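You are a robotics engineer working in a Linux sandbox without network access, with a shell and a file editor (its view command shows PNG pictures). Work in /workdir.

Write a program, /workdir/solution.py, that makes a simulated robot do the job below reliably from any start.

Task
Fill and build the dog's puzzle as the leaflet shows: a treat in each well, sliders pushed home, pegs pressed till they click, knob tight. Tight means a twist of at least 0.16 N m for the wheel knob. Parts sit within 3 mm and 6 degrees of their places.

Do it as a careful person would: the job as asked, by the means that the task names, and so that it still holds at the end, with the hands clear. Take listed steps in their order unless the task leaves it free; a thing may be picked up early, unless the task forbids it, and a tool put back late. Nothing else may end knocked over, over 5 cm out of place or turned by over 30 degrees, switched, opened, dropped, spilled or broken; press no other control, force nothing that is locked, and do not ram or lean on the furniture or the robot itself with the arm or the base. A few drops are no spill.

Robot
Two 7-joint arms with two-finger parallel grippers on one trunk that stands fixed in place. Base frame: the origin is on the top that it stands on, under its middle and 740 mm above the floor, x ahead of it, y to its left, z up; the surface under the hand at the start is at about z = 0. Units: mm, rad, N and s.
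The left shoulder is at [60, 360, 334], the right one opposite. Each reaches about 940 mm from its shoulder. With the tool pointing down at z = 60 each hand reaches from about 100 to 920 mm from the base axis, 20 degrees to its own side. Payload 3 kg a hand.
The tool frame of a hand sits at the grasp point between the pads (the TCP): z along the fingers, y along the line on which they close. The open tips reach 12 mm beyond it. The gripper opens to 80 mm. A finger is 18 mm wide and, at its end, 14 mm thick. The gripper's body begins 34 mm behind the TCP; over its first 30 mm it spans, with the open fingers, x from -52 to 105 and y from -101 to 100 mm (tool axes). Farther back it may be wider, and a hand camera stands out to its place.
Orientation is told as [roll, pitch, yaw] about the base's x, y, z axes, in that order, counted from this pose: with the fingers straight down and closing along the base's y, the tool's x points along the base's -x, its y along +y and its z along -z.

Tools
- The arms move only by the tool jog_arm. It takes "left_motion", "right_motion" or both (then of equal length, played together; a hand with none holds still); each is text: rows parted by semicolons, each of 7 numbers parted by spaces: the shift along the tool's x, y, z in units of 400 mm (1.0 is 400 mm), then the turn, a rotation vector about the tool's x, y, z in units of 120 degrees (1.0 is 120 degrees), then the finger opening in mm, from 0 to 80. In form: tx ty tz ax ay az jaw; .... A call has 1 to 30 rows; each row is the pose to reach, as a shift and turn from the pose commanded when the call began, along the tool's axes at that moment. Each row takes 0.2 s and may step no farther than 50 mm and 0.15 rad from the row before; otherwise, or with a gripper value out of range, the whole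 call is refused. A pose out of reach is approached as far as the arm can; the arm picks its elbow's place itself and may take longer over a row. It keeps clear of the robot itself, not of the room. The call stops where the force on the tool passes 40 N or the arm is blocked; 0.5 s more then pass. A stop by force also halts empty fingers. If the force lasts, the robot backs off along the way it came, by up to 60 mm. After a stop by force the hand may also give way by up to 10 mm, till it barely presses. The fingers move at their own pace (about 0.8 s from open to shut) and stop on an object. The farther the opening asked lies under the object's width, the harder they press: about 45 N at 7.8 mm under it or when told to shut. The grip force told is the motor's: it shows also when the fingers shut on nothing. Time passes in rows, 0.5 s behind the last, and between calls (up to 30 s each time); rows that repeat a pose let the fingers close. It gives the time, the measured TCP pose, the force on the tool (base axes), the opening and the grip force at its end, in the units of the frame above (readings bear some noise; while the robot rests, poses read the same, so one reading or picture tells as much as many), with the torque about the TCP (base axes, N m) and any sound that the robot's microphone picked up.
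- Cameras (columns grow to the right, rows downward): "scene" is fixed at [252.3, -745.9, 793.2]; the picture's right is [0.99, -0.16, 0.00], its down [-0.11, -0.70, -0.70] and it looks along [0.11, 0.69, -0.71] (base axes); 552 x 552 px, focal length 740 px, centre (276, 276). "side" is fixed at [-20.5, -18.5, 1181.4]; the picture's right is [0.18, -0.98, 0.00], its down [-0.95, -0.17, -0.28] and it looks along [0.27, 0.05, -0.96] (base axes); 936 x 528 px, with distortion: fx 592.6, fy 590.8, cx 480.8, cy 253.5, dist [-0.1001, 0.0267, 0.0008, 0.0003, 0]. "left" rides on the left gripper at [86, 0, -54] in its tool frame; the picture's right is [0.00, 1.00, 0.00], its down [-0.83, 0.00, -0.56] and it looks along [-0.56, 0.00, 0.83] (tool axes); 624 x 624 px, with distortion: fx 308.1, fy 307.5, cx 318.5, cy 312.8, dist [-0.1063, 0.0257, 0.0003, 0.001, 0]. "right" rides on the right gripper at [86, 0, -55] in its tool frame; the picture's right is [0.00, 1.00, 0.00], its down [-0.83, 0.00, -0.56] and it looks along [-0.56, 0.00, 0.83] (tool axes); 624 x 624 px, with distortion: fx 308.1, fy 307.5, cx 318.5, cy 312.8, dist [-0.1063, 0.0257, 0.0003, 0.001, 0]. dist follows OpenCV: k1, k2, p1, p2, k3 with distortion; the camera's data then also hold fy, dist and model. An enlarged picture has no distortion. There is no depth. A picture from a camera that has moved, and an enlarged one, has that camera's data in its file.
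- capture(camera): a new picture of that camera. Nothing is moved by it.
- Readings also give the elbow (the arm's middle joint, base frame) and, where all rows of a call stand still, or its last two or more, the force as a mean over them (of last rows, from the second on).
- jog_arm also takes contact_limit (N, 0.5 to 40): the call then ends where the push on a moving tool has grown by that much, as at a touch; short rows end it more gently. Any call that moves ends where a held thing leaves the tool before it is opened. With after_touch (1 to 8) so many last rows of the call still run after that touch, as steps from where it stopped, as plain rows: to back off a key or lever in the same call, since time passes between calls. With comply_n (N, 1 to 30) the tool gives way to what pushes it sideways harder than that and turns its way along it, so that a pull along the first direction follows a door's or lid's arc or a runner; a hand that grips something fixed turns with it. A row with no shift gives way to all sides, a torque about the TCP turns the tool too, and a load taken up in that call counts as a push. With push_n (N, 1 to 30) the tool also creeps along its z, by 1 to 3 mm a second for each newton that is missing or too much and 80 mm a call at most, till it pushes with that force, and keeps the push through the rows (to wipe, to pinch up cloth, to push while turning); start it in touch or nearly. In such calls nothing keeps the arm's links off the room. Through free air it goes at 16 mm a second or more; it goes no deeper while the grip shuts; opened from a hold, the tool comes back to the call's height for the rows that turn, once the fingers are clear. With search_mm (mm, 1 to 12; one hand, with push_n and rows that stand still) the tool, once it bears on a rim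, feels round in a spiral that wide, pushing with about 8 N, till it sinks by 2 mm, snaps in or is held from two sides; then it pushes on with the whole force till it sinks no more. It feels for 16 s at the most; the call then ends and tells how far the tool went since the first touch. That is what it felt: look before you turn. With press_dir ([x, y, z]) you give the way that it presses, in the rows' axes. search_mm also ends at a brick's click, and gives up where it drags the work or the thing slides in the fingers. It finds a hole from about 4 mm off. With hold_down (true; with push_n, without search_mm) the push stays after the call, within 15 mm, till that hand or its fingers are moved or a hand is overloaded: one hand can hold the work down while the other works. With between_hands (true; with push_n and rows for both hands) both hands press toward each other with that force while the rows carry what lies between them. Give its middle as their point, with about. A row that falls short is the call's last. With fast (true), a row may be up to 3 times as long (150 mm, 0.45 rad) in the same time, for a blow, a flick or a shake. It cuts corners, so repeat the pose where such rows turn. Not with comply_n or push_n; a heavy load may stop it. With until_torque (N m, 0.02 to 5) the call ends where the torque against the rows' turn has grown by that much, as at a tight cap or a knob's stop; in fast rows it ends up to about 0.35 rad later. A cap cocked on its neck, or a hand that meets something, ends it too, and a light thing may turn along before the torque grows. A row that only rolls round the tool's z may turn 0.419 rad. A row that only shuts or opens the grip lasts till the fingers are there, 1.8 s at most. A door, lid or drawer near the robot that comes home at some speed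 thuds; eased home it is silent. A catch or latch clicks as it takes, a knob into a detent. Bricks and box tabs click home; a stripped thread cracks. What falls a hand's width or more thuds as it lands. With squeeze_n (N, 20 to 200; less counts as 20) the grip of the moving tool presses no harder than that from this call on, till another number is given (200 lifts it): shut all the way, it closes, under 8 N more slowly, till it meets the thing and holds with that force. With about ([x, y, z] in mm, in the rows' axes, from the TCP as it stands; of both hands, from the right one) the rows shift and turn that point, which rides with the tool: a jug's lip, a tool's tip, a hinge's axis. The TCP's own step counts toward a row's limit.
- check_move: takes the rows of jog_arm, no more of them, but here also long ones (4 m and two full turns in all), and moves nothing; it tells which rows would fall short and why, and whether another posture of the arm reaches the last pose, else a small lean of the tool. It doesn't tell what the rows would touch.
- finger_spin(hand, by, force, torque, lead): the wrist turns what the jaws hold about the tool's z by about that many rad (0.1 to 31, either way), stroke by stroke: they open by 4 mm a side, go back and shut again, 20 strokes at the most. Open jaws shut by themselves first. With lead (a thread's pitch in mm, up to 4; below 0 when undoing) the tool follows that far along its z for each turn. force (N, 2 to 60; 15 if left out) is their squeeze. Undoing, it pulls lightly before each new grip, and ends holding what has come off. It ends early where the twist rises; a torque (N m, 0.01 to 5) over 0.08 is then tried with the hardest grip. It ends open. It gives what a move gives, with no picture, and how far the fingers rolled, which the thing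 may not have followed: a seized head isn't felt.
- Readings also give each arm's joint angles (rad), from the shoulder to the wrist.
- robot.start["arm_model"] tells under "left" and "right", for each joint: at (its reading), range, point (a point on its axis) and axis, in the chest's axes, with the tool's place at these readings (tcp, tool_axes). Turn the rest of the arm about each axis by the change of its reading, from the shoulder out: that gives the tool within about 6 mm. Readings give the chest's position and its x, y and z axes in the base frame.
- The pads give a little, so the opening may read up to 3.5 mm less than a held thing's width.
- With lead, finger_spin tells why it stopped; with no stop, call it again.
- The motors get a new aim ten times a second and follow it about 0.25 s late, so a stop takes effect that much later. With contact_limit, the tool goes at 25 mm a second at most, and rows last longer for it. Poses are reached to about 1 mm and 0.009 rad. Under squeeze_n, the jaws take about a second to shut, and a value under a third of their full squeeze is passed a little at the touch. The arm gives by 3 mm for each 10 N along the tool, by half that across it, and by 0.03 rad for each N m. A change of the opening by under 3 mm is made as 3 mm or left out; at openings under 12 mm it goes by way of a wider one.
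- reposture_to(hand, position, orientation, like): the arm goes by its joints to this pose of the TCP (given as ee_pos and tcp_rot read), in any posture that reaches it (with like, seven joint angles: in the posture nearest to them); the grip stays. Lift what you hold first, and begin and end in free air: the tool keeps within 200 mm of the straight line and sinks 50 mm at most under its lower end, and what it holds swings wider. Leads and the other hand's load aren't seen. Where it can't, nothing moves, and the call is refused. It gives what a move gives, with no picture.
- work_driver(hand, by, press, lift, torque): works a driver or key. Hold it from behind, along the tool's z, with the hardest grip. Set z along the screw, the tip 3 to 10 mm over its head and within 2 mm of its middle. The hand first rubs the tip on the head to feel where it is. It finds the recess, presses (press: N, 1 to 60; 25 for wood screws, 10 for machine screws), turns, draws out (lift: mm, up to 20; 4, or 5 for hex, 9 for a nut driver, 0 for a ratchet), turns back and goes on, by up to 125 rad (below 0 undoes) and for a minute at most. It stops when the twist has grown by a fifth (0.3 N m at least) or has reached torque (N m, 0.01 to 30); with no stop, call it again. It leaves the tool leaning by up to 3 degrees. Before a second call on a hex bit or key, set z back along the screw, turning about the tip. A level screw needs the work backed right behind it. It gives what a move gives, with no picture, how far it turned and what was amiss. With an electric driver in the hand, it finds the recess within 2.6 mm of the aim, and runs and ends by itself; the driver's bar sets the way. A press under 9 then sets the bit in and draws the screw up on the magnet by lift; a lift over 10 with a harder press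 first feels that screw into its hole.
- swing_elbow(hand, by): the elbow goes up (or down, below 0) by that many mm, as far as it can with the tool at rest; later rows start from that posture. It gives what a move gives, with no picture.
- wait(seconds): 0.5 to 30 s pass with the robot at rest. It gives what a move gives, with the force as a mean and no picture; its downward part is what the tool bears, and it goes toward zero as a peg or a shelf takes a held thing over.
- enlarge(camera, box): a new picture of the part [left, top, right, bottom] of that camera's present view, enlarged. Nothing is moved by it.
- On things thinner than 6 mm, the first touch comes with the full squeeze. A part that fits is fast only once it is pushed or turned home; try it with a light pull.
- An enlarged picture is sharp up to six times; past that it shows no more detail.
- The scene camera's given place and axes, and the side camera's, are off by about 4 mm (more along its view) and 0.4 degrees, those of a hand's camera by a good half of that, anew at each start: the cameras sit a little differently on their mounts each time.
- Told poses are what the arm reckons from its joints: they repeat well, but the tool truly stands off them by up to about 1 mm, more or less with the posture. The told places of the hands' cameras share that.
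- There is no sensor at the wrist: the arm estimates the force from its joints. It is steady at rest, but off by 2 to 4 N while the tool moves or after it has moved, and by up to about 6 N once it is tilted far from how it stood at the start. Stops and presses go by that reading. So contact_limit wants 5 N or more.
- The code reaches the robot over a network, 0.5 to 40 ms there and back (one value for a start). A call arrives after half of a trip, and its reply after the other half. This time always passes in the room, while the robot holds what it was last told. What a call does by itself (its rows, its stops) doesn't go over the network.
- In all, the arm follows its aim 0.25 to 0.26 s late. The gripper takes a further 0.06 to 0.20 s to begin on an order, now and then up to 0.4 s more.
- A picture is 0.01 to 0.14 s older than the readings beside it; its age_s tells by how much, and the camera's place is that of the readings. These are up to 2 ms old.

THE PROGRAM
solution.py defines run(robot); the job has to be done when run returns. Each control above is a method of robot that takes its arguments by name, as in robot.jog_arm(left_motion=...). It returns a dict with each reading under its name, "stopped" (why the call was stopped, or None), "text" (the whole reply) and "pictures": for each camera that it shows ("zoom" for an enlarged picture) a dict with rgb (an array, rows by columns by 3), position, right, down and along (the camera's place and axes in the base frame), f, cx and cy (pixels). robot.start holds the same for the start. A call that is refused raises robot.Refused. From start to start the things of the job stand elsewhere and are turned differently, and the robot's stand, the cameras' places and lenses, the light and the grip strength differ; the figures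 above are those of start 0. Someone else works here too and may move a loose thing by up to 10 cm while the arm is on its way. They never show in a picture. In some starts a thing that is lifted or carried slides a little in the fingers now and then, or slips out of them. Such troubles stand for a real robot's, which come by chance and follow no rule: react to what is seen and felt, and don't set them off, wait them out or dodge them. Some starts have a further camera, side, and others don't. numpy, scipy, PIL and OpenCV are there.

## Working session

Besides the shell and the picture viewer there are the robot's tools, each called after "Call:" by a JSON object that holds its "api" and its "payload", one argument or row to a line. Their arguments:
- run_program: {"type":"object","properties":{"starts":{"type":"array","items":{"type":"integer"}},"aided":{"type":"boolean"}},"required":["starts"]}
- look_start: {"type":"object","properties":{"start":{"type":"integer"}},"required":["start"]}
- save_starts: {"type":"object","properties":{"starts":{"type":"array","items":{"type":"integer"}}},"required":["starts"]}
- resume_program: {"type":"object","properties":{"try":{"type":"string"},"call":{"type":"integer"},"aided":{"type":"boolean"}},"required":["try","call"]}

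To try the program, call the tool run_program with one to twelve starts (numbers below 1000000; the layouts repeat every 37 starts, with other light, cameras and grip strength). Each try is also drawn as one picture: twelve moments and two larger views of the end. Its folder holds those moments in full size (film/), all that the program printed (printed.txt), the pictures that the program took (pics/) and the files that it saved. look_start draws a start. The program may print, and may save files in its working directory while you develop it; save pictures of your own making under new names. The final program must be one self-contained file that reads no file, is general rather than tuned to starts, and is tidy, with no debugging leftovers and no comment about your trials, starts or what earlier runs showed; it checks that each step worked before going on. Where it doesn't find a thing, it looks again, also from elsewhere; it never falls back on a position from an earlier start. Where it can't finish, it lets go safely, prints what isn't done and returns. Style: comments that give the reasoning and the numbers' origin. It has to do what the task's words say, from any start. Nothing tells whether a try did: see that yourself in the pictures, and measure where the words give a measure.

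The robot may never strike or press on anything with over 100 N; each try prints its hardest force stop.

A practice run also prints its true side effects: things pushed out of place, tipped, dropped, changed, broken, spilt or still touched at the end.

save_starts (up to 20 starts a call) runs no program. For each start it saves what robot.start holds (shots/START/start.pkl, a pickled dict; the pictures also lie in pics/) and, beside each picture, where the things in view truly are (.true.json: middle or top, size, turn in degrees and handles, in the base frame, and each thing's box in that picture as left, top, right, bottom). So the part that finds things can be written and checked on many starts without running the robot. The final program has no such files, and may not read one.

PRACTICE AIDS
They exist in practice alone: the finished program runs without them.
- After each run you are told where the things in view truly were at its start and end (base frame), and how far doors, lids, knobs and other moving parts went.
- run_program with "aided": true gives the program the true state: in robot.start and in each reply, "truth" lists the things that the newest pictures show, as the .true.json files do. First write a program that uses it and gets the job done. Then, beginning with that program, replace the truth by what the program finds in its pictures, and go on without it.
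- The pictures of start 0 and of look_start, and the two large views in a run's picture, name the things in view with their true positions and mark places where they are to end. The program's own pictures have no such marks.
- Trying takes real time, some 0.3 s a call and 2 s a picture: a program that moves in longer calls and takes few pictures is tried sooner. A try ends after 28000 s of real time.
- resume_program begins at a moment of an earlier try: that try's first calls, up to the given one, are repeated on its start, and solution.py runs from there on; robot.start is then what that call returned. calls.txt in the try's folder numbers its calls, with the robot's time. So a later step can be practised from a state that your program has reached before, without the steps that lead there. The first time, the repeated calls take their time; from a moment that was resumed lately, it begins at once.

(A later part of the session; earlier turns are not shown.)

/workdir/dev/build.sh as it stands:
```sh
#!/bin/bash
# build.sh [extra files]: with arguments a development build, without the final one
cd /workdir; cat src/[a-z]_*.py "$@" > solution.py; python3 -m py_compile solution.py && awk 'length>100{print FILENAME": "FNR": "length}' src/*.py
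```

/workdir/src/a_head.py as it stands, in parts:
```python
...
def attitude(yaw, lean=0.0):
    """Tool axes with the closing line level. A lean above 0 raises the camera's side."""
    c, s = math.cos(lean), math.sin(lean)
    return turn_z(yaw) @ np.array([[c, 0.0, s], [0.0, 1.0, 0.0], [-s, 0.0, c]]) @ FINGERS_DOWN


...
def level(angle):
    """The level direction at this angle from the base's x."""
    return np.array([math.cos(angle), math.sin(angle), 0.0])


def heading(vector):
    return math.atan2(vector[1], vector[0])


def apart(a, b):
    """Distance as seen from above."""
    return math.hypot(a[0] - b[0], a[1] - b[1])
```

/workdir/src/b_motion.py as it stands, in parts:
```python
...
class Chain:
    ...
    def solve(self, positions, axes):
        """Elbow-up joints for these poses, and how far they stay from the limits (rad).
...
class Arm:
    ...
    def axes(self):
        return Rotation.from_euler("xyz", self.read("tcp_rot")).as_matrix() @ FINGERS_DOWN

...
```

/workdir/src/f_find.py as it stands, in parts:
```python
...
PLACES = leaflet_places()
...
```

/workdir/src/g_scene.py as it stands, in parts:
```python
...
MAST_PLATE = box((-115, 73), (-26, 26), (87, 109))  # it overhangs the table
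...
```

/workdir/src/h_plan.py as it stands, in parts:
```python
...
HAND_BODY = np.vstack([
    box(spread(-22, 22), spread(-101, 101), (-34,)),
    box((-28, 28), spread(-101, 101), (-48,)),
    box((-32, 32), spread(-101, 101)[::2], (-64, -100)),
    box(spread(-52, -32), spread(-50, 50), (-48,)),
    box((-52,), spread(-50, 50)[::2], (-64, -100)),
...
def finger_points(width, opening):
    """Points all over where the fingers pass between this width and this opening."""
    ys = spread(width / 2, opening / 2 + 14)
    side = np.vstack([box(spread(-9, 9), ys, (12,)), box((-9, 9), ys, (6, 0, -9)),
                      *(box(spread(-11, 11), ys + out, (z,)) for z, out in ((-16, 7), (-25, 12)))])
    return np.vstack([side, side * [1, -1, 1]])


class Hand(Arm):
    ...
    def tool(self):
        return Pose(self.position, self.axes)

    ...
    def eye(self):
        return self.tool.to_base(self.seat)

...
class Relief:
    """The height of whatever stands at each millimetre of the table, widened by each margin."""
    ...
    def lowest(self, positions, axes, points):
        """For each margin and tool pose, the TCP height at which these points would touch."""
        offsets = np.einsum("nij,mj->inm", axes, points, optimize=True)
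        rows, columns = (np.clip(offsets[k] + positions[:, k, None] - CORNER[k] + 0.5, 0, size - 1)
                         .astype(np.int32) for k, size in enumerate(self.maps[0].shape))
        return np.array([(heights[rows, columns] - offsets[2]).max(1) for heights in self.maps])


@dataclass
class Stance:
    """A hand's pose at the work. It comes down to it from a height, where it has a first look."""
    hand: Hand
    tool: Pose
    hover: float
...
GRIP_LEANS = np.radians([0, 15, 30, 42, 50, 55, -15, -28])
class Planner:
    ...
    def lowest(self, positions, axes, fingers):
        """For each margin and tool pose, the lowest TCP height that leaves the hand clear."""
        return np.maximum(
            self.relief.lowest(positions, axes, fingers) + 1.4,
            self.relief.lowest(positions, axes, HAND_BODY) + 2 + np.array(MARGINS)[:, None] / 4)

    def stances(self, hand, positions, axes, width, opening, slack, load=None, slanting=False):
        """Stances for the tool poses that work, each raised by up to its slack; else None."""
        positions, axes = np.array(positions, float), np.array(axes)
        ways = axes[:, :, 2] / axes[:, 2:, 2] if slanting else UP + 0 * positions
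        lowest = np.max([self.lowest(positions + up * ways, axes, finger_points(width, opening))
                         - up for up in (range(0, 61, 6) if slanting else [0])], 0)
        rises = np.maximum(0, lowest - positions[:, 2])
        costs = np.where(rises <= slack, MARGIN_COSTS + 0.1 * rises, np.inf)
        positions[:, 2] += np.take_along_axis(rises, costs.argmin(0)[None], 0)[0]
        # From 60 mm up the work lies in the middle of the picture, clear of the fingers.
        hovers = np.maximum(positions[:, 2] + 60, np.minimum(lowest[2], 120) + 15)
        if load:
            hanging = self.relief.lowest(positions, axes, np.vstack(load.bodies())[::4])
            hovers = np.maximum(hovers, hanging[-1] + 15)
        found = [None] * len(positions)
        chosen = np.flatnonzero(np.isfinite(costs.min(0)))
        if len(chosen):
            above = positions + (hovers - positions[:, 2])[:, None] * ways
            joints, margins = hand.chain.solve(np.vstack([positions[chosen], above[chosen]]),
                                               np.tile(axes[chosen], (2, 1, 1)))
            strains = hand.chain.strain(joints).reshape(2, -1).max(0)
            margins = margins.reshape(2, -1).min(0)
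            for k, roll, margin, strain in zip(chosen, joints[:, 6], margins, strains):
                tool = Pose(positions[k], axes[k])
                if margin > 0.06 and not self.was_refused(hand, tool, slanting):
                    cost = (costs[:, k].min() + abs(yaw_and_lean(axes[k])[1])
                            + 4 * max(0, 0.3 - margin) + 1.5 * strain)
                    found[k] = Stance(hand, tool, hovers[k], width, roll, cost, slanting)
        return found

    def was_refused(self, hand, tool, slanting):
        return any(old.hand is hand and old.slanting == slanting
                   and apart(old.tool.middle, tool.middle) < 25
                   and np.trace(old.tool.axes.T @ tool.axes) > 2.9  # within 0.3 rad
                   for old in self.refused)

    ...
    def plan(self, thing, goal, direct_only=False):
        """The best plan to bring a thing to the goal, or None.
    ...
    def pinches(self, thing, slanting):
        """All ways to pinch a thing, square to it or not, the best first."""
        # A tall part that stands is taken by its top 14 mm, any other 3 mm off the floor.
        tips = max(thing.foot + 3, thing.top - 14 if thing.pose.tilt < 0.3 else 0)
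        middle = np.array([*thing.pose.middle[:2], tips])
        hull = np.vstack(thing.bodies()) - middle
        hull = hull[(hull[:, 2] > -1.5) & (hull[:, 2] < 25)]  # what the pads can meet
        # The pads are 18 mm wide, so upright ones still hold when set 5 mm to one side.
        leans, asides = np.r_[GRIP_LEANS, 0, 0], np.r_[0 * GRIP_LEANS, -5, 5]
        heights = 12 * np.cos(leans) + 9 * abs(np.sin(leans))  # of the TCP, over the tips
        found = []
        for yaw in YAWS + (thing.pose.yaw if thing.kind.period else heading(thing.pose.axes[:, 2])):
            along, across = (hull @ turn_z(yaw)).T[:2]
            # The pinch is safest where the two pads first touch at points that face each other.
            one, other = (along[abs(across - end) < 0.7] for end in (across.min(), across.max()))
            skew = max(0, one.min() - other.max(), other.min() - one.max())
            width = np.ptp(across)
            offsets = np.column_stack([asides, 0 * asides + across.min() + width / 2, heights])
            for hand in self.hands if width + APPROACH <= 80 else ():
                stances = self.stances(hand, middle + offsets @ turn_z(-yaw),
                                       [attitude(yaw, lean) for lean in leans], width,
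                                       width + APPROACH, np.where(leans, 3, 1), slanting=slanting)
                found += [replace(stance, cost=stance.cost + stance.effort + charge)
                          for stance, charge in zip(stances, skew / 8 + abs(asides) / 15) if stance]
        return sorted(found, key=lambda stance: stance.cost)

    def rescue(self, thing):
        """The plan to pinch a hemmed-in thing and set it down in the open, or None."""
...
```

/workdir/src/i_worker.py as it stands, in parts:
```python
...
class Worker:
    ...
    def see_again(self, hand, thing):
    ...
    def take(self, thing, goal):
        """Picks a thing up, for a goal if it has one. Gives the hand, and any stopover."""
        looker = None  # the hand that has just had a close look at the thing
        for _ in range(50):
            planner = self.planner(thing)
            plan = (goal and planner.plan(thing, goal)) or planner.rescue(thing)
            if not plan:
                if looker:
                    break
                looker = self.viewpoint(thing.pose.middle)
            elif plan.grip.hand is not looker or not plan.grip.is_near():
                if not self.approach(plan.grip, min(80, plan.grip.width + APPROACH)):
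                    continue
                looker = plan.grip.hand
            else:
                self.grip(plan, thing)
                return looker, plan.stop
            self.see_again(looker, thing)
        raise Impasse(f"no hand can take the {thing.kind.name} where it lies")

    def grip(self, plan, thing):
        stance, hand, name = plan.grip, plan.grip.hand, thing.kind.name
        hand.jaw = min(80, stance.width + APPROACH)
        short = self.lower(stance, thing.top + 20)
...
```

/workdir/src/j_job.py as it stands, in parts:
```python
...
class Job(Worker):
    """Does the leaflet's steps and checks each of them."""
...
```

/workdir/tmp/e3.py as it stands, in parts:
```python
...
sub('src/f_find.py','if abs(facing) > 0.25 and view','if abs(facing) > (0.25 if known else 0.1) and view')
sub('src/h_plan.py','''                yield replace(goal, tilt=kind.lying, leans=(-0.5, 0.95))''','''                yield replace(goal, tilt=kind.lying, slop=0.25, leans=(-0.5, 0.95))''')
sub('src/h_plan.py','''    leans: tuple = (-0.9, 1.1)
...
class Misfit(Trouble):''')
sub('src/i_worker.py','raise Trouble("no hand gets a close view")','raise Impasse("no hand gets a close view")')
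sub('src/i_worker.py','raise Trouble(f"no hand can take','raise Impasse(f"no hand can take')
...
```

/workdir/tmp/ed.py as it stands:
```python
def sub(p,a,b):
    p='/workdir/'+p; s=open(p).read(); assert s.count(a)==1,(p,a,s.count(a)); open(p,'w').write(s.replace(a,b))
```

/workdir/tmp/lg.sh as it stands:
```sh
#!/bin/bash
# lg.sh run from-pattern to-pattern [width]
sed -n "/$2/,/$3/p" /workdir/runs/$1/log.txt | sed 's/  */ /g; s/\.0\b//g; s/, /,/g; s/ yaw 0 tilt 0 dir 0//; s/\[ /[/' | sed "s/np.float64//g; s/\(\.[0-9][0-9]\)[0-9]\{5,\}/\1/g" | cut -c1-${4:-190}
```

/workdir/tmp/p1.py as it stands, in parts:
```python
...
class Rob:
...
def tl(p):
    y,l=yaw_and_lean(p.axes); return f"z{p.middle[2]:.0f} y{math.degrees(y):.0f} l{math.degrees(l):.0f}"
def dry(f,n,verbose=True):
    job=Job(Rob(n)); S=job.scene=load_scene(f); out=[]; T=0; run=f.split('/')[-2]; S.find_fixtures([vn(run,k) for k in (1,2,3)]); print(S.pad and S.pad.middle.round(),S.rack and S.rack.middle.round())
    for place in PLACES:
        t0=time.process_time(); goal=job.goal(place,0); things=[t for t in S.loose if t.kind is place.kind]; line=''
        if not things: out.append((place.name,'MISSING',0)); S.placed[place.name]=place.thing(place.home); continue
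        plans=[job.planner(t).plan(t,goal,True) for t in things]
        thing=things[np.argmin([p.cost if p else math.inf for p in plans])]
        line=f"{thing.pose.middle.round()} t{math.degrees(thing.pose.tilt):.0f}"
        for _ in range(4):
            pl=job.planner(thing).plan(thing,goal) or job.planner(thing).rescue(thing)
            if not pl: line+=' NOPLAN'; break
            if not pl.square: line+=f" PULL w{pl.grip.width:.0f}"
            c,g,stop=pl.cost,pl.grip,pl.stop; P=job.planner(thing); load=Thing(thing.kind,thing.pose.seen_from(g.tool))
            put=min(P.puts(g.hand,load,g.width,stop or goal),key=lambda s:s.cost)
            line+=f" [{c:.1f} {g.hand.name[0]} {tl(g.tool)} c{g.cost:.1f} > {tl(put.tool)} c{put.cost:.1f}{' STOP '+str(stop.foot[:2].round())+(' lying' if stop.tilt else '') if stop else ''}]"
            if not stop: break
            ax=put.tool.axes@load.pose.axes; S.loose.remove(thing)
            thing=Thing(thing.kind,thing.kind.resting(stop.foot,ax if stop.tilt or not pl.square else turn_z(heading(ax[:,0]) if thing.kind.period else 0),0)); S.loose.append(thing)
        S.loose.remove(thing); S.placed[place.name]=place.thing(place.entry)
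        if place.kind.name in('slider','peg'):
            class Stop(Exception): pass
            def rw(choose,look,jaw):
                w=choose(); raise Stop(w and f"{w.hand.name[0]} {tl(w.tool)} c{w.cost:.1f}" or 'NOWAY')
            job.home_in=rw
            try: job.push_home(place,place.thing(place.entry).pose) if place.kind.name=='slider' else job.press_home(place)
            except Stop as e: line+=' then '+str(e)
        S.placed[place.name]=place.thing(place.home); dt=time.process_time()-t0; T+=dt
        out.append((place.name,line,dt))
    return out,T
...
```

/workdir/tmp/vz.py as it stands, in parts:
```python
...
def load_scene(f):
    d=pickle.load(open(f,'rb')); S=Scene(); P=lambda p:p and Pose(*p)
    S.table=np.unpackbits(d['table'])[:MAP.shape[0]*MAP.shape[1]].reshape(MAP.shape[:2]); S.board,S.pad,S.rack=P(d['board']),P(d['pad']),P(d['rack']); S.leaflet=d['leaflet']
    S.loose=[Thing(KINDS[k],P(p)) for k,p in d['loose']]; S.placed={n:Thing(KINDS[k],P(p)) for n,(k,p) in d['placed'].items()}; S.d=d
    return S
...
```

```bash
cd /workdir/tmp; cat > e40.py <<'EOF'
from ed import sub
sub('src/h_plan.py','''        found = [None] * len(positions)
        chosen = np.flatnonzero(np.isfinite(costs.min(0)))
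        if len(chosen):
            above = positions + (hovers - positions[:, 2])[:, None] * ways
            joints''','''        above = positions + (hovers - positions[:, 2])[:, None] * ways
        costs += 2 * self.relief.hides(positions, above + axes @ hand.seat)
        found = [None] * len(positions)
        chosen = np.flatnonzero(np.isfinite(costs.min(0)))
        if len(chosen):
            joints''')
sub('src/h_plan.py','''        return np.array([(heights[rows, columns] - offsets[2]).max(1) for heights in self.maps])
''','''        return np.array([(heights[rows, columns] - offsets[2]).max(1) for heights in self.maps])

    def hides(self, places, eyes):
        """For each place, whether something tall stands between it and its eye."""
        sights = np.linspace(places, eyes, 9)[2:].reshape(-1, 3)
        heights = self.lowest(sights, np.zeros((len(sights), 3, 3)), np.zeros((1, 3)))[1]
        return (heights > sights[:, 2]).reshape(-1, len(places)).any(0)
''')
sub('src/h_plan.py','''        return any(old.hand is hand and old.slanting == slanting
                   and apart(old.tool.middle, tool.middle) < 25
                   and np.trace(old.tool.axes.T @ tool.axes) > 2.9  # within 0.3 rad
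                   for old in self.refused)''','''        """Stances within 0.3 rad share a refusal; slanting ones, the last resort, within 0.1."""
        return any(old.hand is hand and old.slanting == slanting
                   and apart(old.tool.middle, tool.middle) < 25
                   and np.trace(old.tool.axes.T @ tool.axes) > (2.99 if slanting else 2.9)
                   for old in self.refused)''')
sub('src/h_plan.py','''        heights = 12 * np.cos(leans) + 9''','''        if slanting:  # only the very tips come over its middle, to keep the hand far out
            leans = GRIP_LEANS[[3, 5, 7]]
            asides = 12 * np.sin(leans)
        heights = 12 * np.cos(leans) + 9''')
sub('src/i_worker.py','''        for _ in range(50):
            planner = self.planner(thing)''','''        for _ in range(80):
            planner = self.planner(thing)''')
sub('src/i_worker.py','''            self.see_again(looker, thing)
        raise Impasse''','''            try:
                self.see_again(looker, thing)
            except Trouble:  # it has been moved, or else it can't be seen from here
                self.refused += [plan.grip] if plan else []
                raise
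        raise Impasse''')
EOF
python e40.py; cd /workdir; dev/build.sh; grep -n "def load_scene" -A12 tmp/vz.py | head -30; head -12 tmp/vz.py
```

```text
53:def load_scene(f):
54-    d=pickle.load(open(f,'rb')); S=Scene(); P=lambda p:p and Pose(*p)
55-    S.table=np.unpackbits(d['table'])[:MAP.shape[0]*MAP.shape[1]].reshape(MAP.shape[:2]); S.board,S.pad,S.rack=P(d['board']),P(d['pad']),P(d['rack']); S.leaflet=d['leaflet']
56-    S.loose=[Thing(KINDS[k],P(p)) for k,p in d['loose']]; S.placed={n:Thing(KINDS[k],P(p)) for n,(k,p) in d['placed'].items()}; S.d=d
57-    return S
58-def draw_scene(v,S):
59-    im=v.rgb[...,::-1].copy()
60-    for b in S.bodies():
61-        px=np.clip(v.project(b),-3000,3000).astype(np.int32); cv2.polylines(im,[cv2.convexHull(px)],True,(0,255,0),1)
62-    return im
63-def top(S,views,c=None,half=None,k=1.0,extra=()):
64-    x0,x1,y0,y1=(-90,850,-750,850) if c is None else (c[0]-half,c[0]+half,c[1]-half,c[1]+half)
65-    G=np.stack(np.broadcast_arrays(np.arange(x1,x0,-1/k)[:,None],np.arange(y1,y0,-1/k),5.0),-1)
import sys,pickle,glob,time,json
sys.path.insert(0,'/workdir/tmp')
import os
exec(''.join(open(f).read() for f in sorted(glob.glob('/workdir/src/[a-j]_*.py'))))
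from pk import pk
from mont import mont
from truth import truth
def vpk(f,mount=None):
    d=pk(f); R=Rotation.from_euler('xyz',d['rot']).as_matrix()@FINGERS_DOWN
    v=View(d,Pose(np.array(d['ee'],float),R),d.get('gap',80),mount); v.d=d; return v
def vpng(f,wide=None,gap=80,mount=None):
    def ld(f):
```

```bash
cd /workdir/tmp; sed -i 's/job=Job(Rob(n)); S=job.scene=load_scene(f); out/job=Job(Rob(n)); [setattr(h,"seat",np.array([86.,0,-54])) for h in job.hands]; S=job.scene=load_scene(f); out/' p1.py; cat > p2.py <<'EOF'
from p1 import *
for run,n,f,pos in (('029_start23',23,'scene.pkl',(95,251)),('029_start12',12,'scene.pkl',(140,-260)),('029_start12',12,'scene.pkl',(75,-4)),('029_start35',35,'scene.pkl',(84,-39))):
    job=Job(Rob(n)); S=job.scene=load_scene(f'/workdir/runs/{run}/{f}'); [setattr(h,"seat",np.array([86.,0,-54])) for h in job.hands]
    th=min(S.loose,key=lambda t:apart(t.pose.middle,pos)); print(run,th.kind.name,th.pose.middle.round())
    goal=job.goal(next(p for p in PLACES if p.kind is th.kind),0); out=[];t0=time.process_time()
    for k in range(60):
        P=job.planner(th); p=P.plan(th,goal) or P.rescue(th)
        if not p: break
        out.append(f"{'S' if p.grip.slanting else 'P' if not p.square else 'G'}{p.grip.hand.name[0]} {tl(p.grip.tool)}")
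        job.refused.append(p.grip)
    print(len(out),f'{time.process_time()-t0:.0f}s',', '.join(out))
EOF
python p2.py
```

```text
029_start23 treat [ 95. 251.   8.]
14 10s Gl z19 y-60 l55, Gl z21 y-90 l55, Gr z19 y-45 l55, Sl z19 y-60 l55, Sr z18 y120 l-28, Sl z19 y-45 l55, Sl z18 y-75 l55, Sl z18 y-30 l55, Sl z18 y-90 l55, Sl z18 y-15 l55, Sr z19 y-45 l55, Sr z18 y-30 l55, Sr z19 y-60 l55, Sr z18 y-15 l55
029_start12 peg [ 141. -257.    9.]
4 2s Pl z18 y-104 l-28, Pl z17 y-119 l-15, Pl z21 y16 l42, Sl z18 y-104 l-28
029_start12 treat [76. -4.  8.]
22 13s Sr z18 y15 l42, Sl z18 y-15 l42, Sl z20 y-0 l42, Sr z20 y-0 l42, Sl z18 y15 l42, Sr z18 y-15 l42, Sl z18 y-30 l42, Sr z19 y15 l55, Sl z19 y15 l55, Sr z18 y30 l55, Sr z18 y-30 l42, Sr z18 y30 l42, Sl z18 y30 l55, Sr z18 y-165 l-28, Sl z18 y180 l-28, Sr z18 y180 l-28, Sl z18 y-165 l-28, Sl z20 y165 l-28, Sl z18 y30 l42, Sr z20 y165 l-28, Sl z20 y150 l-28, Sr z20 y150 l-28
029_start35 red cone [ 86. -37.  20.]
53 31s Gl z39 y-45 l42, Gl z39 y-60 l30, Gl z39 y-15 l30, Gl z38 y-30 l55, Gl z38 y-60 l55, Gr z39 y-15 l30, Gr z39 y-30 l42, Gl z39 y-75 l42, Gr z38 y-15 l55, Gr z39 y-60 l30, Gl z38 y-0 l55, Gr z38 y-45 l55, Sl z42 y-30 l42, Sl z42 y-45 l42, Sl z42 y-15 l42, Sl z42 y-60 l42, Sr z42 y15 l42, Sl z42 y-0 l42, Sr z42 y-0 l42, Sr z42 y30 l42, Sl z42 y15 l42, Sr z41 y-0 l55, Sl z41 y-0 l55, Sr z42 y15 l55, Sr z42 y-15 l42, Sl z41 y-30 l55, Sl z41 y-45 l55, Sr z41 y30 l55, Sr z41 y45 l55, Sl z42 y15 l55, Sl z42 y30 l42, Sl z41 y-15 l55, Sl z41 y30 l55, Sr z41 y-15 l55, Sl z42 y-60 l55, Sr z42 y-30 l42, Sl z42 y165 l-28, Sl z42 y180 l-28, Sr z41 y-30 l55, Sl z42 y120 l-28, Sr z42 y-165 l-28, Sl z42 y-165 l-28, Sl z42 y105 l-28, Sr z42 y-150 l-28, Sr z42 y180 l-28, Sl z41 y45 l55, Sl z42 y-150 l-28, Sl z44 y150 l-28, Sl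 z44 y135 l-28, Sr z42 y165 l-28, Sr z42 y120 l-28, Sr z44 y150 l-28, Sr z44 y135 l-28
```

```bash
cd /workdir/tmp; cat > p3.py <<'EOF'
from p1 import *
job=Job(Rob(12)); S=job.scene=load_scene(f'/workdir/runs/029_start12/scene.pkl'); [setattr(h,"seat",np.array([86.,0,-54])) for h in job.hands]
th=min(S.loose,key=lambda t:apart(t.pose.middle,(140,-260))); print(th.pose.middle,np.degrees(heading(th.pose.axes[:,2])),S.board.middle,np.degrees(S.board.yaw),[(t.kind.name,t.pose.middle.round()) for t in S.loose if apart(t.pose.middle,th.pose.middle)<200], S.pad.middle,S.rack.middle)
P=job.planner(th); P.relief = Relief([body for body in P.bodies if body is not MAST_PLATE])
for h,lean,ys in ((0,-28,range(-164,-80,15)),(1,50,range(1,80,15)),(1,42,range(1,80,15)),(0,42,range(1,80,15)),(1,55,range(1,80,15))):
  l=math.radians(lean)
  for y in ys:
    y_=math.radians(y); ax=attitude(y_,l); pos=np.array([*th.pose.middle[:2],3+12*math.cos(l)+9*abs(math.sin(l))])+12*math.sin(l)*level(y_)
    lf=P.relief.lowest(pos[None],ax[None],finger_points(25,35))[0,0]+1.4; lb=P.relief.lowest(pos[None],ax[None],HAND_BODY)[0,0]+2.5
    j,m=job.hands[h].chain.solve(pos,ax)
    print(h,lean,y,f'z{pos[2]:.0f} fing {lf:.0f} body {lb:.0f} margin {m[0]:.2f}',j[0].round(1))
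EOF
python p3.py
```

```text
[ 140.6767232  -256.80702977    9.        ] 0.6225429871333157 [ 361.89917588 -134.4869125     0.        ] 1.2719799632686468 [('peg', array([ 141., -257.,    9.]))] [323.74231548 179.19042383   4.25      ] [ 476.94366579 -379.91392522   10.        ]
0 -28 -164 z18 fing 16 body 35 margin 0.98 [ 1.4  0.7  0.   1.8  0.8  0.7 -2.2]
0 -28 -149 z18 fing 16 body 34 margin 1.01 [ 1.4  0.7  0.   1.9  1.   0.5 -2.1]
0 -28 -134 z18 fing 16 body 41 margin 0.99 [ 1.4  0.7  0.   2.   1.2  0.4 -2. ]
0 -28 -119 z18 fing 16 body 35 margin 0.85 [ 1.5  0.7  0.   2.   1.4  0.3 -1.9]
0 -28 -104 z18 fing 16 body 14 margin 0.71 [ 1.5  0.7  0.   2.   1.6  0.1 -1.8]
0 -28 -89 z18 fing 16 body 72 margin 0.33 [ 1.4  0.7  0.   2.2 -0.4 -0.3  0.2]
1 50 1 z18 fing 16 body 49 margin 0.12 [ 0.5  0.3  0.   2.9  0.6  0.8 -0.1]
1 50 16 z18 fing 16 body 42 margin 0.14 [ 0.6  0.3  0.   2.9  0.4  0.8 -0. ]
1 50 31 z18 fing 16 body 42 margin 0.16 [ 0.7  0.3  0.   2.9  0.2  0.8 -0. ]
1 50 46 z18 fing 16 body 49 margin 0.17 [ 0.9  0.3  0.   2.9  0.1  0.8 -0. ]
1 50 61 z18 fing 16 body 49 margin 0.17 [ 1.   0.3  0.   2.9 -0.1  0.8  0. ]
1 50 76 z18 fing 16 body 42 margin 0.16 [ 1.1  0.3  0.   2.9 -0.2  0.8  0. ]
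1 42 1 z18 fing 16 body 40 margin 0.03 [ 0.6  0.2  0.   3.   0.7  0.6 -0.1]
1 42 16 z18 fing 16 body 33 margin 0.05 [ 0.7  0.2  0.   3.   0.5  0.7 -0.1]
1 42 31 z18 fing 16 body 33 margin 0.06 [ 0.8  0.2  0.   3.   0.3  0.7 -0. ]
1 42 46 z18 fing 16 body 40 margin 0.07 [ 0.9  0.3  0.   3.   0.1  0.7 -0. ]
1 42 61 z18 fing 16 body 40 margin 0.07 [ 1.   0.3  0.   3.  -0.1  0.7  0. ]
1 42 76 z18 fing 16 body 33 margin 0.06 [ 1.1  0.2  0.   3.  -0.3  0.7  0. ]
0 42 1 z18 fing 16 body 40 margin 0.87 [1.3 0.9 0.  1.7 0.8 1.1 0.7]
0 42 16 z18 fing 16 body 33 margin 0.94 [1.3 0.8 0.  1.8 1.  0.9 0.7]
0 42 31 z18 fing 16 body 33 margin 0.99 [1.3 0.7 0.  1.9 1.3 0.7 0.8]
0 42 46 z18 fing 16 body 40 margin 1.02 [1.4 0.7 0.  2.  1.6 0.6 0.7]
0 42 61 z18 fing 16 body 40 margin 0.96 [1.4 0.7 0.  2.  1.9 0.4 0.7]
0 42 76 z18 fing 16 body 33 margin -2.08 [ 1.5  0.7  0.   1.9  2.3  0.3 -5.7]
1 55 1 z17 fing 16 body 56 margin 0.17 [ 0.5  0.4  0.   2.9  0.5  0.9 -0.1]
1 55 16 z17 fing 16 body 49 margin 0.20 [ 0.6  0.4  0.   2.8  0.3  0.9 -0. ]
1 55 31 z17 fing 16 body 49 margin 0.22 [ 0.7  0.4  0.   2.8  0.2  0.9 -0. ]
1 55 46 z17 fing 16 body 56 margin 0.23 [ 0.9  0.4  0.   2.8  0.1  0.9 -0. ]
1 55 61 z17 fing 16 body 56 margin 0.23 [ 1.   0.4  0.   2.8 -0.1  0.9  0. ]
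1 55 76 z17 fing 16 body 49 margin 0.22 [ 1.1  0.4  0.   2.8 -0.2  0.9  0. ]
```

```bash
cd /workdir/tmp; cat > e41.py <<'EOF'
from ed import sub
sub('src/h_plan.py','''        """Stances within 0.3 rad share a refusal; slanting ones, the last resort, within 0.1."""
        return any(old.hand is hand and old.slanting == slanting
                   and apart(old.tool.middle, tool.middle) < 25
                   and np.trace(old.tool.axes.T @ tool.axes) > (2.99 if slanting else 2.9)
                   for old in self.refused)''','''        """Like stances share a refusal. Slanting ones are the last resort, so each gets a try."""
        distance, angle = (3, 0.1) if slanting else (25, 0.3)
        return any(old.hand is hand and old.slanting == slanting
                   and apart(old.tool.middle, tool.middle) < distance
                   and np.trace(old.tool.axes.T @ tool.axes) > 1 + 2 * math.cos(angle)
                   for old in self.refused)''')
sub('src/h_plan.py','''        if slanting:  # only the very tips come over its middle, to keep the hand far out
            leans = GRIP_LEANS[[3, 5, 7]]
            asides = 12 * np.sin(leans)
''','''        if slanting:  # only the tips come over it, which keeps the hand clear of the robot
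            leans = np.repeat(GRIP_LEANS[[3, 5, 7]], 2)
            asides = np.sign(leans) * np.tile((5, 10), 3)
''')
EOF
python e41.py; python p2.py | cut -c1-400; cd /workdir; dev/build.sh dev/wrap.py dev/t_cramp.py
```

```text
029_start23 treat [ 95. 251.   8.]
23 15s Gl z19 y-60 l55, Gl z21 y-90 l55, Gr z19 y-45 l55, Sl z19 y-60 l55, Sl z19 y-45 l55, Sl z19 y-60 l55, Sl z18 y-75 l55, Sl z19 y-45 l55, Sl z18 y-75 l55, Sl z18 y-30 l55, Sl z18 y-90 l55, Sr z18 y135 l-28, Sr z18 y120 l-28, Sr z18 y120 l-28, Sl z18 y-30 l55, Sl z18 y-90 l55, Sl z18 y-15 l55, Sr z19 y-45 l55, Sr z19 y-45 l55, Sr z18 y-30 l55, Sr z19 y-60 l55, Sr z18 y-30 l55, Sr z18 y-15 l55
029_start12 peg [ 141. -257.    9.]
6 2s Pl z18 y-104 l-28, Pl z17 y-119 l-15, Pl z21 y16 l42, Sl z21 y-89 l-28, Sl z18 y-104 l-28, Sl z21 y-104 l-28
029_start12 treat [76. -4.  8.]
38 23s Sr z18 y15 l42, Sl z18 y-15 l42, Sl z18 y-0 l42, Sr z18 y-0 l42, Sl z20 y-15 l42, Sr z18 y15 l42, Sl z18 y-30 l42, Sl z20 y-0 l42, Sr z20 y-0 l42, Sl z18 y15 l42, Sr z18 y-15 l42, Sr z20 y-15 l42, Sl z18 y15 l42, Sr z19 y15 l55, Sr z18 y30 l42, Sr z18 y15 l55, Sl z19 y15 l55, Sr z18 y30 l55, Sl z18 y15 l55, Sr z18 y-30 l42, Sl z18 y-30 l42, Sl z18 y30 l42, Sl z18 y30 l55, Sr z18 y-165 l-28,
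029_start35 red cone [ 86. -37.  20.]
60 37s Gl z39 y-45 l42, Gl z39 y-60 l30, Gl z39 y-15 l30, Gl z38 y-30 l55, Gl z38 y-60 l55, Gr z39 y-15 l30, Gr z39 y-30 l42, Gl z39 y-75 l42, Gr z38 y-15 l55, Gr z39 y-60 l30, Gl z38 y-0 l55, Gr z38 y-45 l55, Sl z42 y-30 l42, Sl z42 y-45 l42, Sl z42 y-15 l42, Sl z42 y-60 l42, Sr z42 y15 l42, Sl z42 y-0 l42, Sr z42 y-0 l42, Sl z41 y-30 l55, Sl z41 y-45 l55, Sl z42 y-30 l42, Sl z42 y-15 l42, Sl z42
```

Call:
{"api": "run_program", "payload": {
  "starts": [35,23,12,14],
  "aided": true
}}

```text
start 35: the program ran to its end; ended at 51 s after 64 calls; force stops 0; side effects: none; picture: runs/031_start35/film.png
truly, at the start (base frame, mm): puzzle board middle [370.0, 167.0, 37.0], turned -85.0 degrees; round dog treat middle [184.0, 442.0, 8.0], turned -33.0 degrees; round dog treat middle [234.0, 634.0, 8.0], turned 161.0 degrees; round dog treat middle [291.0, 677.0, 8.0], turned 102.0 degrees; round dog treat middle [425.0, 513.0, 8.0], turned -30.0 degrees; round dog treat middle [479.0, 574.0, 11.0], turned -116.0 degrees; round dog treat middle [377.0, 631.0, 8.0], turned -35.0 degrees; round dog treat middle [141.0, 501.0, 8.0], turned -33.0 degrees; round dog treat middle [640.0, 613.0, 8.0], turned 95.0 degrees; window wheel middle [570.0, 476.0, 11.0], turned -93.0 degrees; wheel collar middle [497.0, 563.0, 5.0], turned 134.0 degrees; puzzle slider middle [185.0, 128.0, 14.0], turned -11.0 degrees; puzzle slider middle [366.0, -42.0, 14.0], turned -5.0 degrees; red cone middle [84.0, -39.0, 21.0], turned -20.0 degrees; yellow cone middle [566.0, 17.0, 21.0], turned 136.0 degrees; blue cone middle [186.0, -121.0, 21.0], turned -131.0 degrees
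truly, at the end (base frame, mm): puzzle board middle [370.0, 167.0, 37.0], turned -85.0 degrees; round dog treat middle [184.0, 442.0, 8.0], turned -33.0 degrees; round dog treat middle [234.0, 634.0, 8.0], turned 161.0 degrees; round dog treat middle [291.0, 677.0, 8.0], turned 102.0 degrees; round dog treat middle [425.0, 513.0, 8.0], turned -30.0 degrees; round dog treat middle [479.0, 574.0, 11.0], turned -116.0 degrees; round dog treat middle [377.0, 631.0, 8.0], turned -35.0 degrees; round dog treat middle [141.0, 501.0, 8.0], turned -33.0 degrees; round dog treat middle [640.0, 613.0, 8.0], turned 95.0 degrees; window wheel middle [570.0, 476.0, 11.0], turned -93.0 degrees; wheel collar middle [497.0, 563.0, 5.0], turned 134.0 degrees; puzzle slider middle [185.0, 128.0, 14.0], turned -11.0 degrees; puzzle slider middle [366.0, -42.0, 14.0], turned -5.0 degrees; red cone middle [364.0, -166.0, 21.0], turned 10.0 degrees; yellow cone middle [566.0, 17.0, 21.0], turned 136.0 degrees; blue cone middle [186.0, -121.0, 21.0], turned -131.0 degrees
missing {}
red cone [ 86. -37.  20.] OK 17s
 t 50.8

start 23: the program ran to its end; ended at 197 s after 247 calls; force stops 0; side effects: none; picture: runs/031_start23/film.png
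truly, at the start (base frame, mm): puzzle board middle [338.0, -80.0, 37.0], turned -90.0 degrees; round dog treat middle [97.0, 253.0, 8.0], turned -160.0 degrees; round dog treat middle [48.0, 228.0, 8.0], turned -2.0 degrees; round dog treat middle [480.0, 32.0, 8.0], turned 154.0 degrees; round dog treat middle [180.0, -1.0, 8.0], turned 58.0 degrees; round dog treat middle [246.0, 420.0, 8.0], turned -5.0 degrees; round dog treat middle [241.0, 314.0, 16.0], turned -14.0 degrees; round dog treat middle [327.0, 273.0, 16.0], turned -139.0 degrees; round dog treat middle [400.0, 213.0, 8.0], turned -144.0 degrees; window wheel middle [485.0, 344.0, 11.0], turned 139.0 degrees; wheel collar middle [181.0, 130.0, 5.0], turned 154.0 degrees; puzzle slider middle [496.0, -129.0, 14.0], turned 2.0 degrees; puzzle slider middle [216.0, -301.0, 14.0], turned 111.0 degrees; red cone middle [491.0, -335.0, 21.0], turned -62.0 degrees; yellow cone middle [146.0, -519.0, 21.0], turned 76.0 degrees; blue cone middle [270.0, -391.0, 21.0], turned -79.0 degrees
truly, at the end (base frame, mm): puzzle board middle [338.0, -80.0, 37.0], turned -90.0 degrees; round dog treat middle [399.0, 276.0, 8.0], turned -145.0 degrees; round dog treat middle [48.0, 228.0, 8.0], turned -2.0 degrees; round dog treat middle [480.0, 32.0, 8.0], turned 154.0 degrees; round dog treat middle [180.0, -1.0, 8.0], turned 58.0 degrees; round dog treat middle [246.0, 420.0, 8.0], turned -5.0 degrees; round dog treat middle [241.0, 314.0, 16.0], turned -14.0 degrees; round dog treat middle [327.0, 273.0, 16.0], turned -139.0 degrees; round dog treat middle [400.0, 213.0, 8.0], turned -144.0 degrees; window wheel middle [485.0, 344.0, 11.0], turned 139.0 degrees; wheel collar middle [181.0, 130.0, 5.0],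 turned 154.0 degrees; puzzle slider middle [496.0, -129.0, 14.0], turned 2.0 degrees; puzzle slider middle [334.0, -314.0, 14.0], turned 150.0 degrees; red cone middle [491.0, -335.0, 21.0], turned -62.0 degrees; yellow cone middle [408.0, -492.0, 21.0], turned 124.0 degrees; blue cone middle [270.0, -391.0, 21.0], turned -79.0 degrees
missing {'treat': 1}
slider [ 215. -306.   13.] OK 17s
treat: the left hand can't come down there
treat [ 95. 251.   8.] OK 70s
yellow cone [ 143. -520.   20.] OK 19s
 t 196.7

start 12: the program ran to its end; ended at 160 s after 174 calls; force stops 0; side effects: none; picture: runs/031_start12/film.png
truly, at the start (base frame, mm): puzzle board middle [362.0, -133.0, 37.0], turned 1.0 degrees; round dog treat middle [190.0, 191.0, 8.0], turned -71.0 degrees; round dog treat middle [175.0, 302.0, 8.0], turned 35.0 degrees; round dog treat middle [507.0, 234.0, 8.0], turned 95.0 degrees; round dog treat middle [461.0, 207.0, 8.0], turned 52.0 degrees; round dog treat middle [334.0, 24.0, 8.0], turned -19.0 degrees; round dog treat middle [75.0, -4.0, 8.0], turned -90.0 degrees; round dog treat middle [134.0, -38.0, 8.0], turned 33.0 degrees; round dog treat middle [122.0, 250.0, 8.0], turned 5.0 degrees; window wheel middle [499.0, 72.0, 11.0], turned -75.0 degrees; wheel collar middle [468.0, 290.0, 5.0], turned 116.0 degrees; puzzle slider middle [619.0, -409.0, 14.0], turned 113.0 degrees; puzzle slider middle [546.0, -292.0, 14.0], turned -58.0 degrees; red cone middle [300.0, -463.0, 21.0], turned -5.0 degrees; yellow cone middle [167.0, -543.0, 21.0], turned -30.0 degrees; blue cone middle [417.0, -459.0, 21.0], turned 51.0 degrees
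truly, at the end (base frame, mm): puzzle board middle [362.0, -133.0, 37.0], turned 1.0 degrees; round dog treat middle [190.0, 191.0, 8.0], turned -71.0 degrees; round dog treat middle [424.0, 252.0, 8.0], turned -160.0 degrees; round dog treat middle [507.0, 234.0, 8.0], turned 95.0 degrees; round dog treat middle [461.0, 207.0, 8.0], turned 52.0 degrees; round dog treat middle [334.0, 24.0, 8.0], turned -19.0 degrees; round dog treat middle [246.0, 21.0, 8.0], turned -15.0 degrees; round dog treat middle [134.0, -38.0, 8.0], turned 33.0 degrees; round dog treat middle [432.0, 150.0, 8.0], turned 95.0 degrees; window wheel middle [499.0, 72.0, 11.0], turned -75.0 degrees; wheel collar middle [468.0, 290.0, 5.0], turned 116.0 degrees; puzzle slider middle [619.0, -409.0, 14.0], turned 113.0 degrees; puzzle slider middle [546.0, -292.0, 14.0], turned -58.0 degrees; red cone middle [300.0, -463.0, 21.0], turned -5.0 degrees; blue cone middle [417.0, -459.0, 21.0], turned 51.0 degrees; wheel knob middle [538.0, 344.0, 10.0], turned -100.0 degrees
missing {}
treat [76. -3.  8.] OK 20s
peg: the fingers stopped at 0 mm, not on the peg
peg [ 141. -257.    9.] OK 48s
treat [123. 250.   8.] OK 32s
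treat [176. 302.   8.] OK 25s
 t 159.6

start 14: the program ran to its end; ended at 84 s after 111 calls; force stops 0; side effects: none; picture: runs/031_start14/film.png
truly, at the start (base frame, mm): puzzle board middle [365.0, -245.0, 37.0], turned -91.0 degrees; round dog treat middle [190.0, 94.0, 16.0], turned -42.0 degrees; round dog treat middle [261.0, -56.0, 8.0], turned -72.0 degrees; round dog treat middle [579.0, -168.0, 8.0], turned -2.0 degrees; round dog treat middle [376.0, 188.0, 8.0], turned 166.0 degrees; round dog treat middle [277.0, 79.0, 16.0], turned 6.0 degrees; round dog treat middle [420.0, 116.0, 8.0], turned -167.0 degrees; round dog treat middle [540.0, 4.0, 8.0], turned 95.0 degrees; round dog treat middle [515.0, 138.0, 8.0], turned -59.0 degrees; window wheel middle [442.0, 11.0, 11.0], turned -107.0 degrees; wheel collar middle [539.0, 231.0, 5.0], turned -67.0 degrees; puzzle slider middle [241.0, -465.0, 14.0], turned 1.0 degrees; puzzle slider middle [163.0, -246.0, 14.0], turned -127.0 degrees; red cone middle [430.0, -627.0, 21.0], turned 50.0 degrees; yellow cone middle [369.0, -549.0, 21.0], turned 53.0 degrees; blue cone middle [301.0, -616.0, 21.0], turned -168.0 degrees
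truly, at the end (base frame, mm): puzzle board middle [365.0, -245.0, 37.0], turned -91.0 degrees; round dog treat middle [190.0, 94.0, 16.0], turned -42.0 degrees; round dog treat middle [261.0, -56.0, 8.0], turned -72.0 degrees; round dog treat middle [579.0, -168.0, 8.0], turned -2.0 degrees; round dog treat middle [376.0, 188.0, 8.0], turned 166.0 degrees; round dog treat middle [277.0, 79.0, 16.0], turned 6.0 degrees; round dog treat middle [420.0, 116.0, 8.0], turned -167.0 degrees; round dog treat middle [540.0, 4.0, 8.0], turned 95.0 degrees; round dog treat middle [515.0, 138.0, 8.0], turned -59.0 degrees; window wheel middle [442.0, 11.0, 11.0], turned -107.0 degrees; wheel collar middle [539.0, 231.0, 5.0], turned -67.0 degrees; puzzle slider middle [241.0, -465.0, 14.0], turned 1.0 degrees; puzzle slider middle [339.0, -31.0, 14.0], turned -105.0 degrees; red cone middle [430.0, -627.0, 21.0], turned 50.0 degrees; yellow cone middle [369.0, -549.0, 21.0], turned 53.0 degrees; blue cone middle [301.0, -616.0, 21.0], turned -168.0 degrees
missing {}
slider: the slider is no longer where it was seen
slider [ 161. -247.   13.] OK 33s
peg [ 180. -496.    9.] OK 21s
 t 83.6
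```

```bash
cd /workdir; cat tmp/lg2.sh; tmp/lg2.sh 031_start23 '==== treat' 'treat.*OK' | cut -c1-200 | head -50; echo; tmp/lg2.sh 031_start12 '==== peg' 'peg.*OK' | cut -c1-200 | head -40; echo; tmp/lg2.sh 031_start14 '==== slider' 'slider.*OK' | cut -c1-200 | head -14
```

```text
#!/bin/bash
/workdir/tmp/lg.sh "$1" "$2" "$3" 420 | grep -v -E ' plan |board \[' | awk '/ check /{c=$0; sub(/.*\(row [0-9]+: /,"",c); gsub(/the arm would meet /,"",c); gsub(/no clear posture reaches the last pose from here/,"NONE",c); gsub(/it does with the tool turned by/,"turn",c); gsub(/ rad about the base axes/,"",c); next} {sub(/ q \[.*/,""); print substr($0,1,150) (c?" :: " substr(c,1,90):""); c=""}'
[107.7] ==== treat [95.3,250.8,7.5] attempt 0
[110.5] call swing_elbow left {'by': 46.90} at [334.1,-314.4,83.8] F [-0.1,-1.2,1.3] q3 0.29
[110.5] approach left [97.7,246.5,19.3] yaw -60 lean 55 hover 79.26 cost 2.15 REFUSED :: the robot's body; short by 5 mm and 0.017 rad; NONE; turn [0.105,0.192,0.157])
[110.5] approach left [95.3,245.9,21.3] yaw -90 lean 55 hover 135 cost 2.91 REFUSED :: the robot's body; short by 7 mm and 0.035 rad; NONE; turn [0,0.157,0.209])
[116.8] approach right [98.7,247.3,19.3] yaw -45 lean 55 hover 79.26 cost 3.88 REFUSED :: the robot's body; short by 17 mm and 0.035 rad; NONE; turn [0.052,0.209,0.157])
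[121.5] approach left [97.8,246.5,19.1] yaw -60 lean 55 hover 79.06 cost 2.69 ok
[121.5] locate v58 treat [243.5,319.2,16.2] -> [240.9,313.4,16.2] 0.9 0.9 [([241,314,16],-14,0)] 0.3s
[121.5] locate v59 treat [95.3,250.8,7.5] -> [96.4,252.4,7.5] yaw 0 tilt 0 dir 90 0.92 0.98 [([97,253,8],-160,0)] 0.2s
[129.4] call jog_arm left {'contact_limit': 8} left hand out of reach,approached as far as the arm can: row 21 (row 21: the arm would meet the robot's
treat: the left hand can't come down there
[130.2] call jog_arm left {} left hand out of reach,approached as far as the arm can: row 1 (row 1: the arm would meet the robot's body; short by 25 m
[130.2] ==== treat [95.3,250.8,7.5] attempt 1
[130.2] search treat False
[140] locate v66 treat [672,96.1,7.5] -> None 0.5s
[146.2] locate v69 treat [669,95.9,7.5] -> None 0.6s
[153.3] approach left [99.9,248.8,19.1] yaw -45 lean 55 hover 79.06 cost 2.75 REFUSED :: the robot's body; short by 6 mm and 0 rad; NONE; turn [0.052,0.209,0.157])
[158.3] approach left [99,242.7,19.1] yaw -75 lean 55 hover 79.06 cost 2.97 ok
[158.3] locate v72 treat [245.4,318.7,16.2] -> [241.2,314,16.2] 0.9 0.93 [([241,314,16],-14,0)] 0.3s
[158.3] locate v73 treat [96.4,252.4,7.5] -> [96.3,252.9,7.5] yaw 0 tilt 0 dir 90 0.91 0.98 [([97,253,8],-160,0)] 0.2s
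[161.3] approach left [101.3,244.2,19.1] yaw -60 lean 55 hover 79.06 cost 2.65 ok
[161.3] locate v75 treat [243.7,319.1,16.2] -> [241.4,314,16.2] 0.91 0.94 [([241,314,16],-14,0)] 0.2s
[161.3] locate v76 treat [96.3,252.9,7.5] -> [96.6,253,7.5] yaw 0 tilt 0 dir 90 0.92 0.98 [([97,253,8],-160,0)] 0.2s
[168.2] lower left err [0.2,0.2,-0.1] F [-0.8,1.5,-0.3]
[170.9] grip treat gap 19.7 load [-3.8,0,14.4] RESCUE
[170.9] set_down
[172.8] approach left [405.8,269.2,19.3] yaw -45 lean 55 hover 79.32 cost 1.16 ok
[172.8] load v78 [-3.9,-0.2,14.2] change [-0.1,-0.2,-0.1] [0,0,-0] score [0.87,0.88,0.88] base [398.3,276.1,68.5] yaw 15.1 tilt 0 dir 85 [([398,276,69
[175.4] lower left err [0.4,-0.5,0.5] F [0.3,3.2,0.7]
[177.8] locate v80 treat [399.4,275.6,7.5] -> [398.8,276.1,7.5] 0.88 0.98 [([399,276,8],-145,0)] 0.3s
treat [95. 251. 8.] OK 70s

[54.1] ==== peg [140.5,-256.6,9] attempt 0
[58.1] untwist left [0.2,-0.2,0.4,2.5,1,1,1.1] :: the robot's body; short by 5 mm and 0 rad; NONE; turn [0.052,0.227,-0.122])
[59.4] call reposture_to left {'position': [413.54,-60.51,460.93],'orientation': [-0.49,0.69,0.69]} at [413.2,-60.6,460.5] F [1.2,3.6,2.6] q3 0.41
[60.6] call reposture_to left {'position': [415.01,-93.64,666.62],'orientation': [-0.91,0.53,0.40]} at [414.7,-94.1,666.4] F [-0.4,-0.7,3.6] q3 0.39
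[61.9] call reposture_to left {'position': [349.94,-84.29,868.06],'orientation': [-1.23,0.30,0.22]} at [349.4,-84.4,867.7] F [0.6,2.2,5.2] q3 0.38
[64.1] call reposture_to left {'position': [547.23,251.07,896.83],'orientation': [-1.33,0.38,0.84]} at [547.3,249.3,896.5] F [2.8,1,5.5] q3 -0.02
[65.3] call reposture_to left {'position': [528.49,245.00,810.32],'orientation': [-0.91,-0.05,0.66]} at [527.7,243.2,810] F [1,0.8,2.6] q3 -0.02
[67.2] call reposture_to left {'position': [492.53,285.55,729.44],'orientation': [-0.41,-0.19,0.29]} at [492.5,285.2,730.1] F [1.8,1.7,2.9] q3 -0.03
[68.5] call reposture_to left {'position': [435.45,354.38,679.66],'orientation': [-0.00,0.01,-0.02]} at [436.1,354.2,679.8] F [1.1,0.6,1.6] q3 -0.03
[68.5] untwisted [0.1,-0.3,-0,1.5,0,2,0]
[68.5] approach left [141,-256.7,17.8] yaw -104 lean -28 hover 77.82 cost 4.1 REFUSED :: the robot's body; short by 3 mm and 0 rad; NONE; turn [0.052,0.227,-0.122])
[68.5] approach left [141.3,-257,16.9] yaw -119 lean -15 hover 135 cost 4.08 REFUSED :: the other arm; short by 15 mm and 0.017 rad; NONE; turn [-0.227,0.122,0])
[68.5] approach left [140.8,-257.7,20.7] yaw 16 lean 42 hover 135 cost 5.74 REFUSED :: the robot's body; short by 4 mm and 0 rad; NONE; turn [-0.192,-0.052,0.175])
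[68.5] approach left [140.4,-246.6,20.8] yaw -89 lean -28 hover 88.65 cost 4.62 REFUSED :: the other arm; short by 12 mm and 0.017 rad; another posture of the arm reaches the last p
[74.3] approach left [142.2,-251.9,17.8] yaw -104 lean -28 hover 77.82 cost 4.82 ok
[74.3] locate v34 peg [140.5,-256.6,9] -> [139.5,-257.6,9] yaw 90.6 tilt 90 dir 1 0.87 0.48 [] 0.4s
[79.7] lower left err [-0.2,-0.2,-0.9] F [0,1.3,1.3]
peg: the fingers stopped at 0 mm,not on the peg
[84] ==== peg [140.5,-256.6,9] attempt 1
[84] search peg False
[84] locate v36 peg [216,-288,16] -> [215.4,-283.6,9] yaw 20.8 tilt 90 dir -69 0.88 0.88 [] 0.1s
[86.7] approach left [215.7,-283.9,15] yaw -144 lean -0 hover 75 cost 1.89 ok
[86.7] locate v38 peg [215.4,-283.6,9] -> [215.5,-283.7,9] yaw 21.1 tilt 90 dir -69 0.86 0.83 [] 0.4s
[90.4] lower left err [-0.4,-0.7,-0.3] F [0.7,1.7,-0.1]
[93.1] grip peg gap 32.2 load [0.8,-0,5.7] RESCUE
[93.1] set_down
[96.2] approach left [410.8,-297.7,15.2] yaw -105 lean -0 hover 75.2 cost 4.71 ok
[96.2] load v40 [0.8,-0.4,5.8] change [0.1,-0.4,0.1] [-0,-0,-0] score [0.93,0.93,0.93] base [410,-296.7,68.5] yaw 60 tilt 90 dir -30 []
[99.7] lower left err [-0.2,0.7,-0.5] F [-1.7,0.2,0.1]
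[102.3] locate v42 peg [410.8,-296.3,16] -> [410.6,-296.2,9] yaw 60 tilt 90 dir -30 0.88 0.91 [] 0.2s
peg [141. -257. 9.] OK 48s

[29.7] ==== slider [161.1,-246.8,13.2] attempt 0
[29.7] approach left [161.1,-246.8,22.5] yaw -127 lean -0 hover 89 cost 2.42 REFUSED :: the other arm; short by 46 mm and 0.07 rad; NONE; turn [-0.262,-0.035,0])
[33] approach left [163.5,-243.6,25.4] yaw 53 lean 42 hover 85.44 cost 2.48 ok
[33] locate v30 slider [161.1,-246.8,13.2] -> [140.1,-239.3,13.2] yaw 53.7 tilt 0 dir 0 0.73 0.99 [([134,-237,14],-126,0)] 0.2s
[41.2] approach right [142.8,-235.6,25.6] yaw 54 lean 50 hover 85.6 cost 2.29 ok :: the other arm; short by 32 mm and 0 rad; another posture of the arm reaches the last pose)
slider: the slider is no longer where it was seen
[42.5] ==== slider [161.1,-246.8,13.2] attempt 1
[42.5] search slider False
[44.4] locate v35 slider [465.3,-428.7,33.2] -> None 0.5s
[47] locate v37 slider [81,-228,13.2] -> [74.4,-221.8,13.2] yaw 51 tilt 0 dir 0 0.7 0.93 [([78,-221,14],-128,0)] 0.4s
[50.5] approach right [77.5,-218,24.8] yaw 51 lean 55 hover 84.76 cost 1.76 ok
[50.5] locate v39 slider [74.4,-221.8,13.2] -> [77.9,-221.3,13.2] yaw 52.1 tilt 0 dir 0 0.8 0.98 [([78,-221,14],-128,0)] 0.3s
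[53.6] lower right err [0.1,1.3,-0.1] F [0.2,-1,3.5]
[55.7] grip slider gap 25.3 load [-6.1,-0,11] 
```

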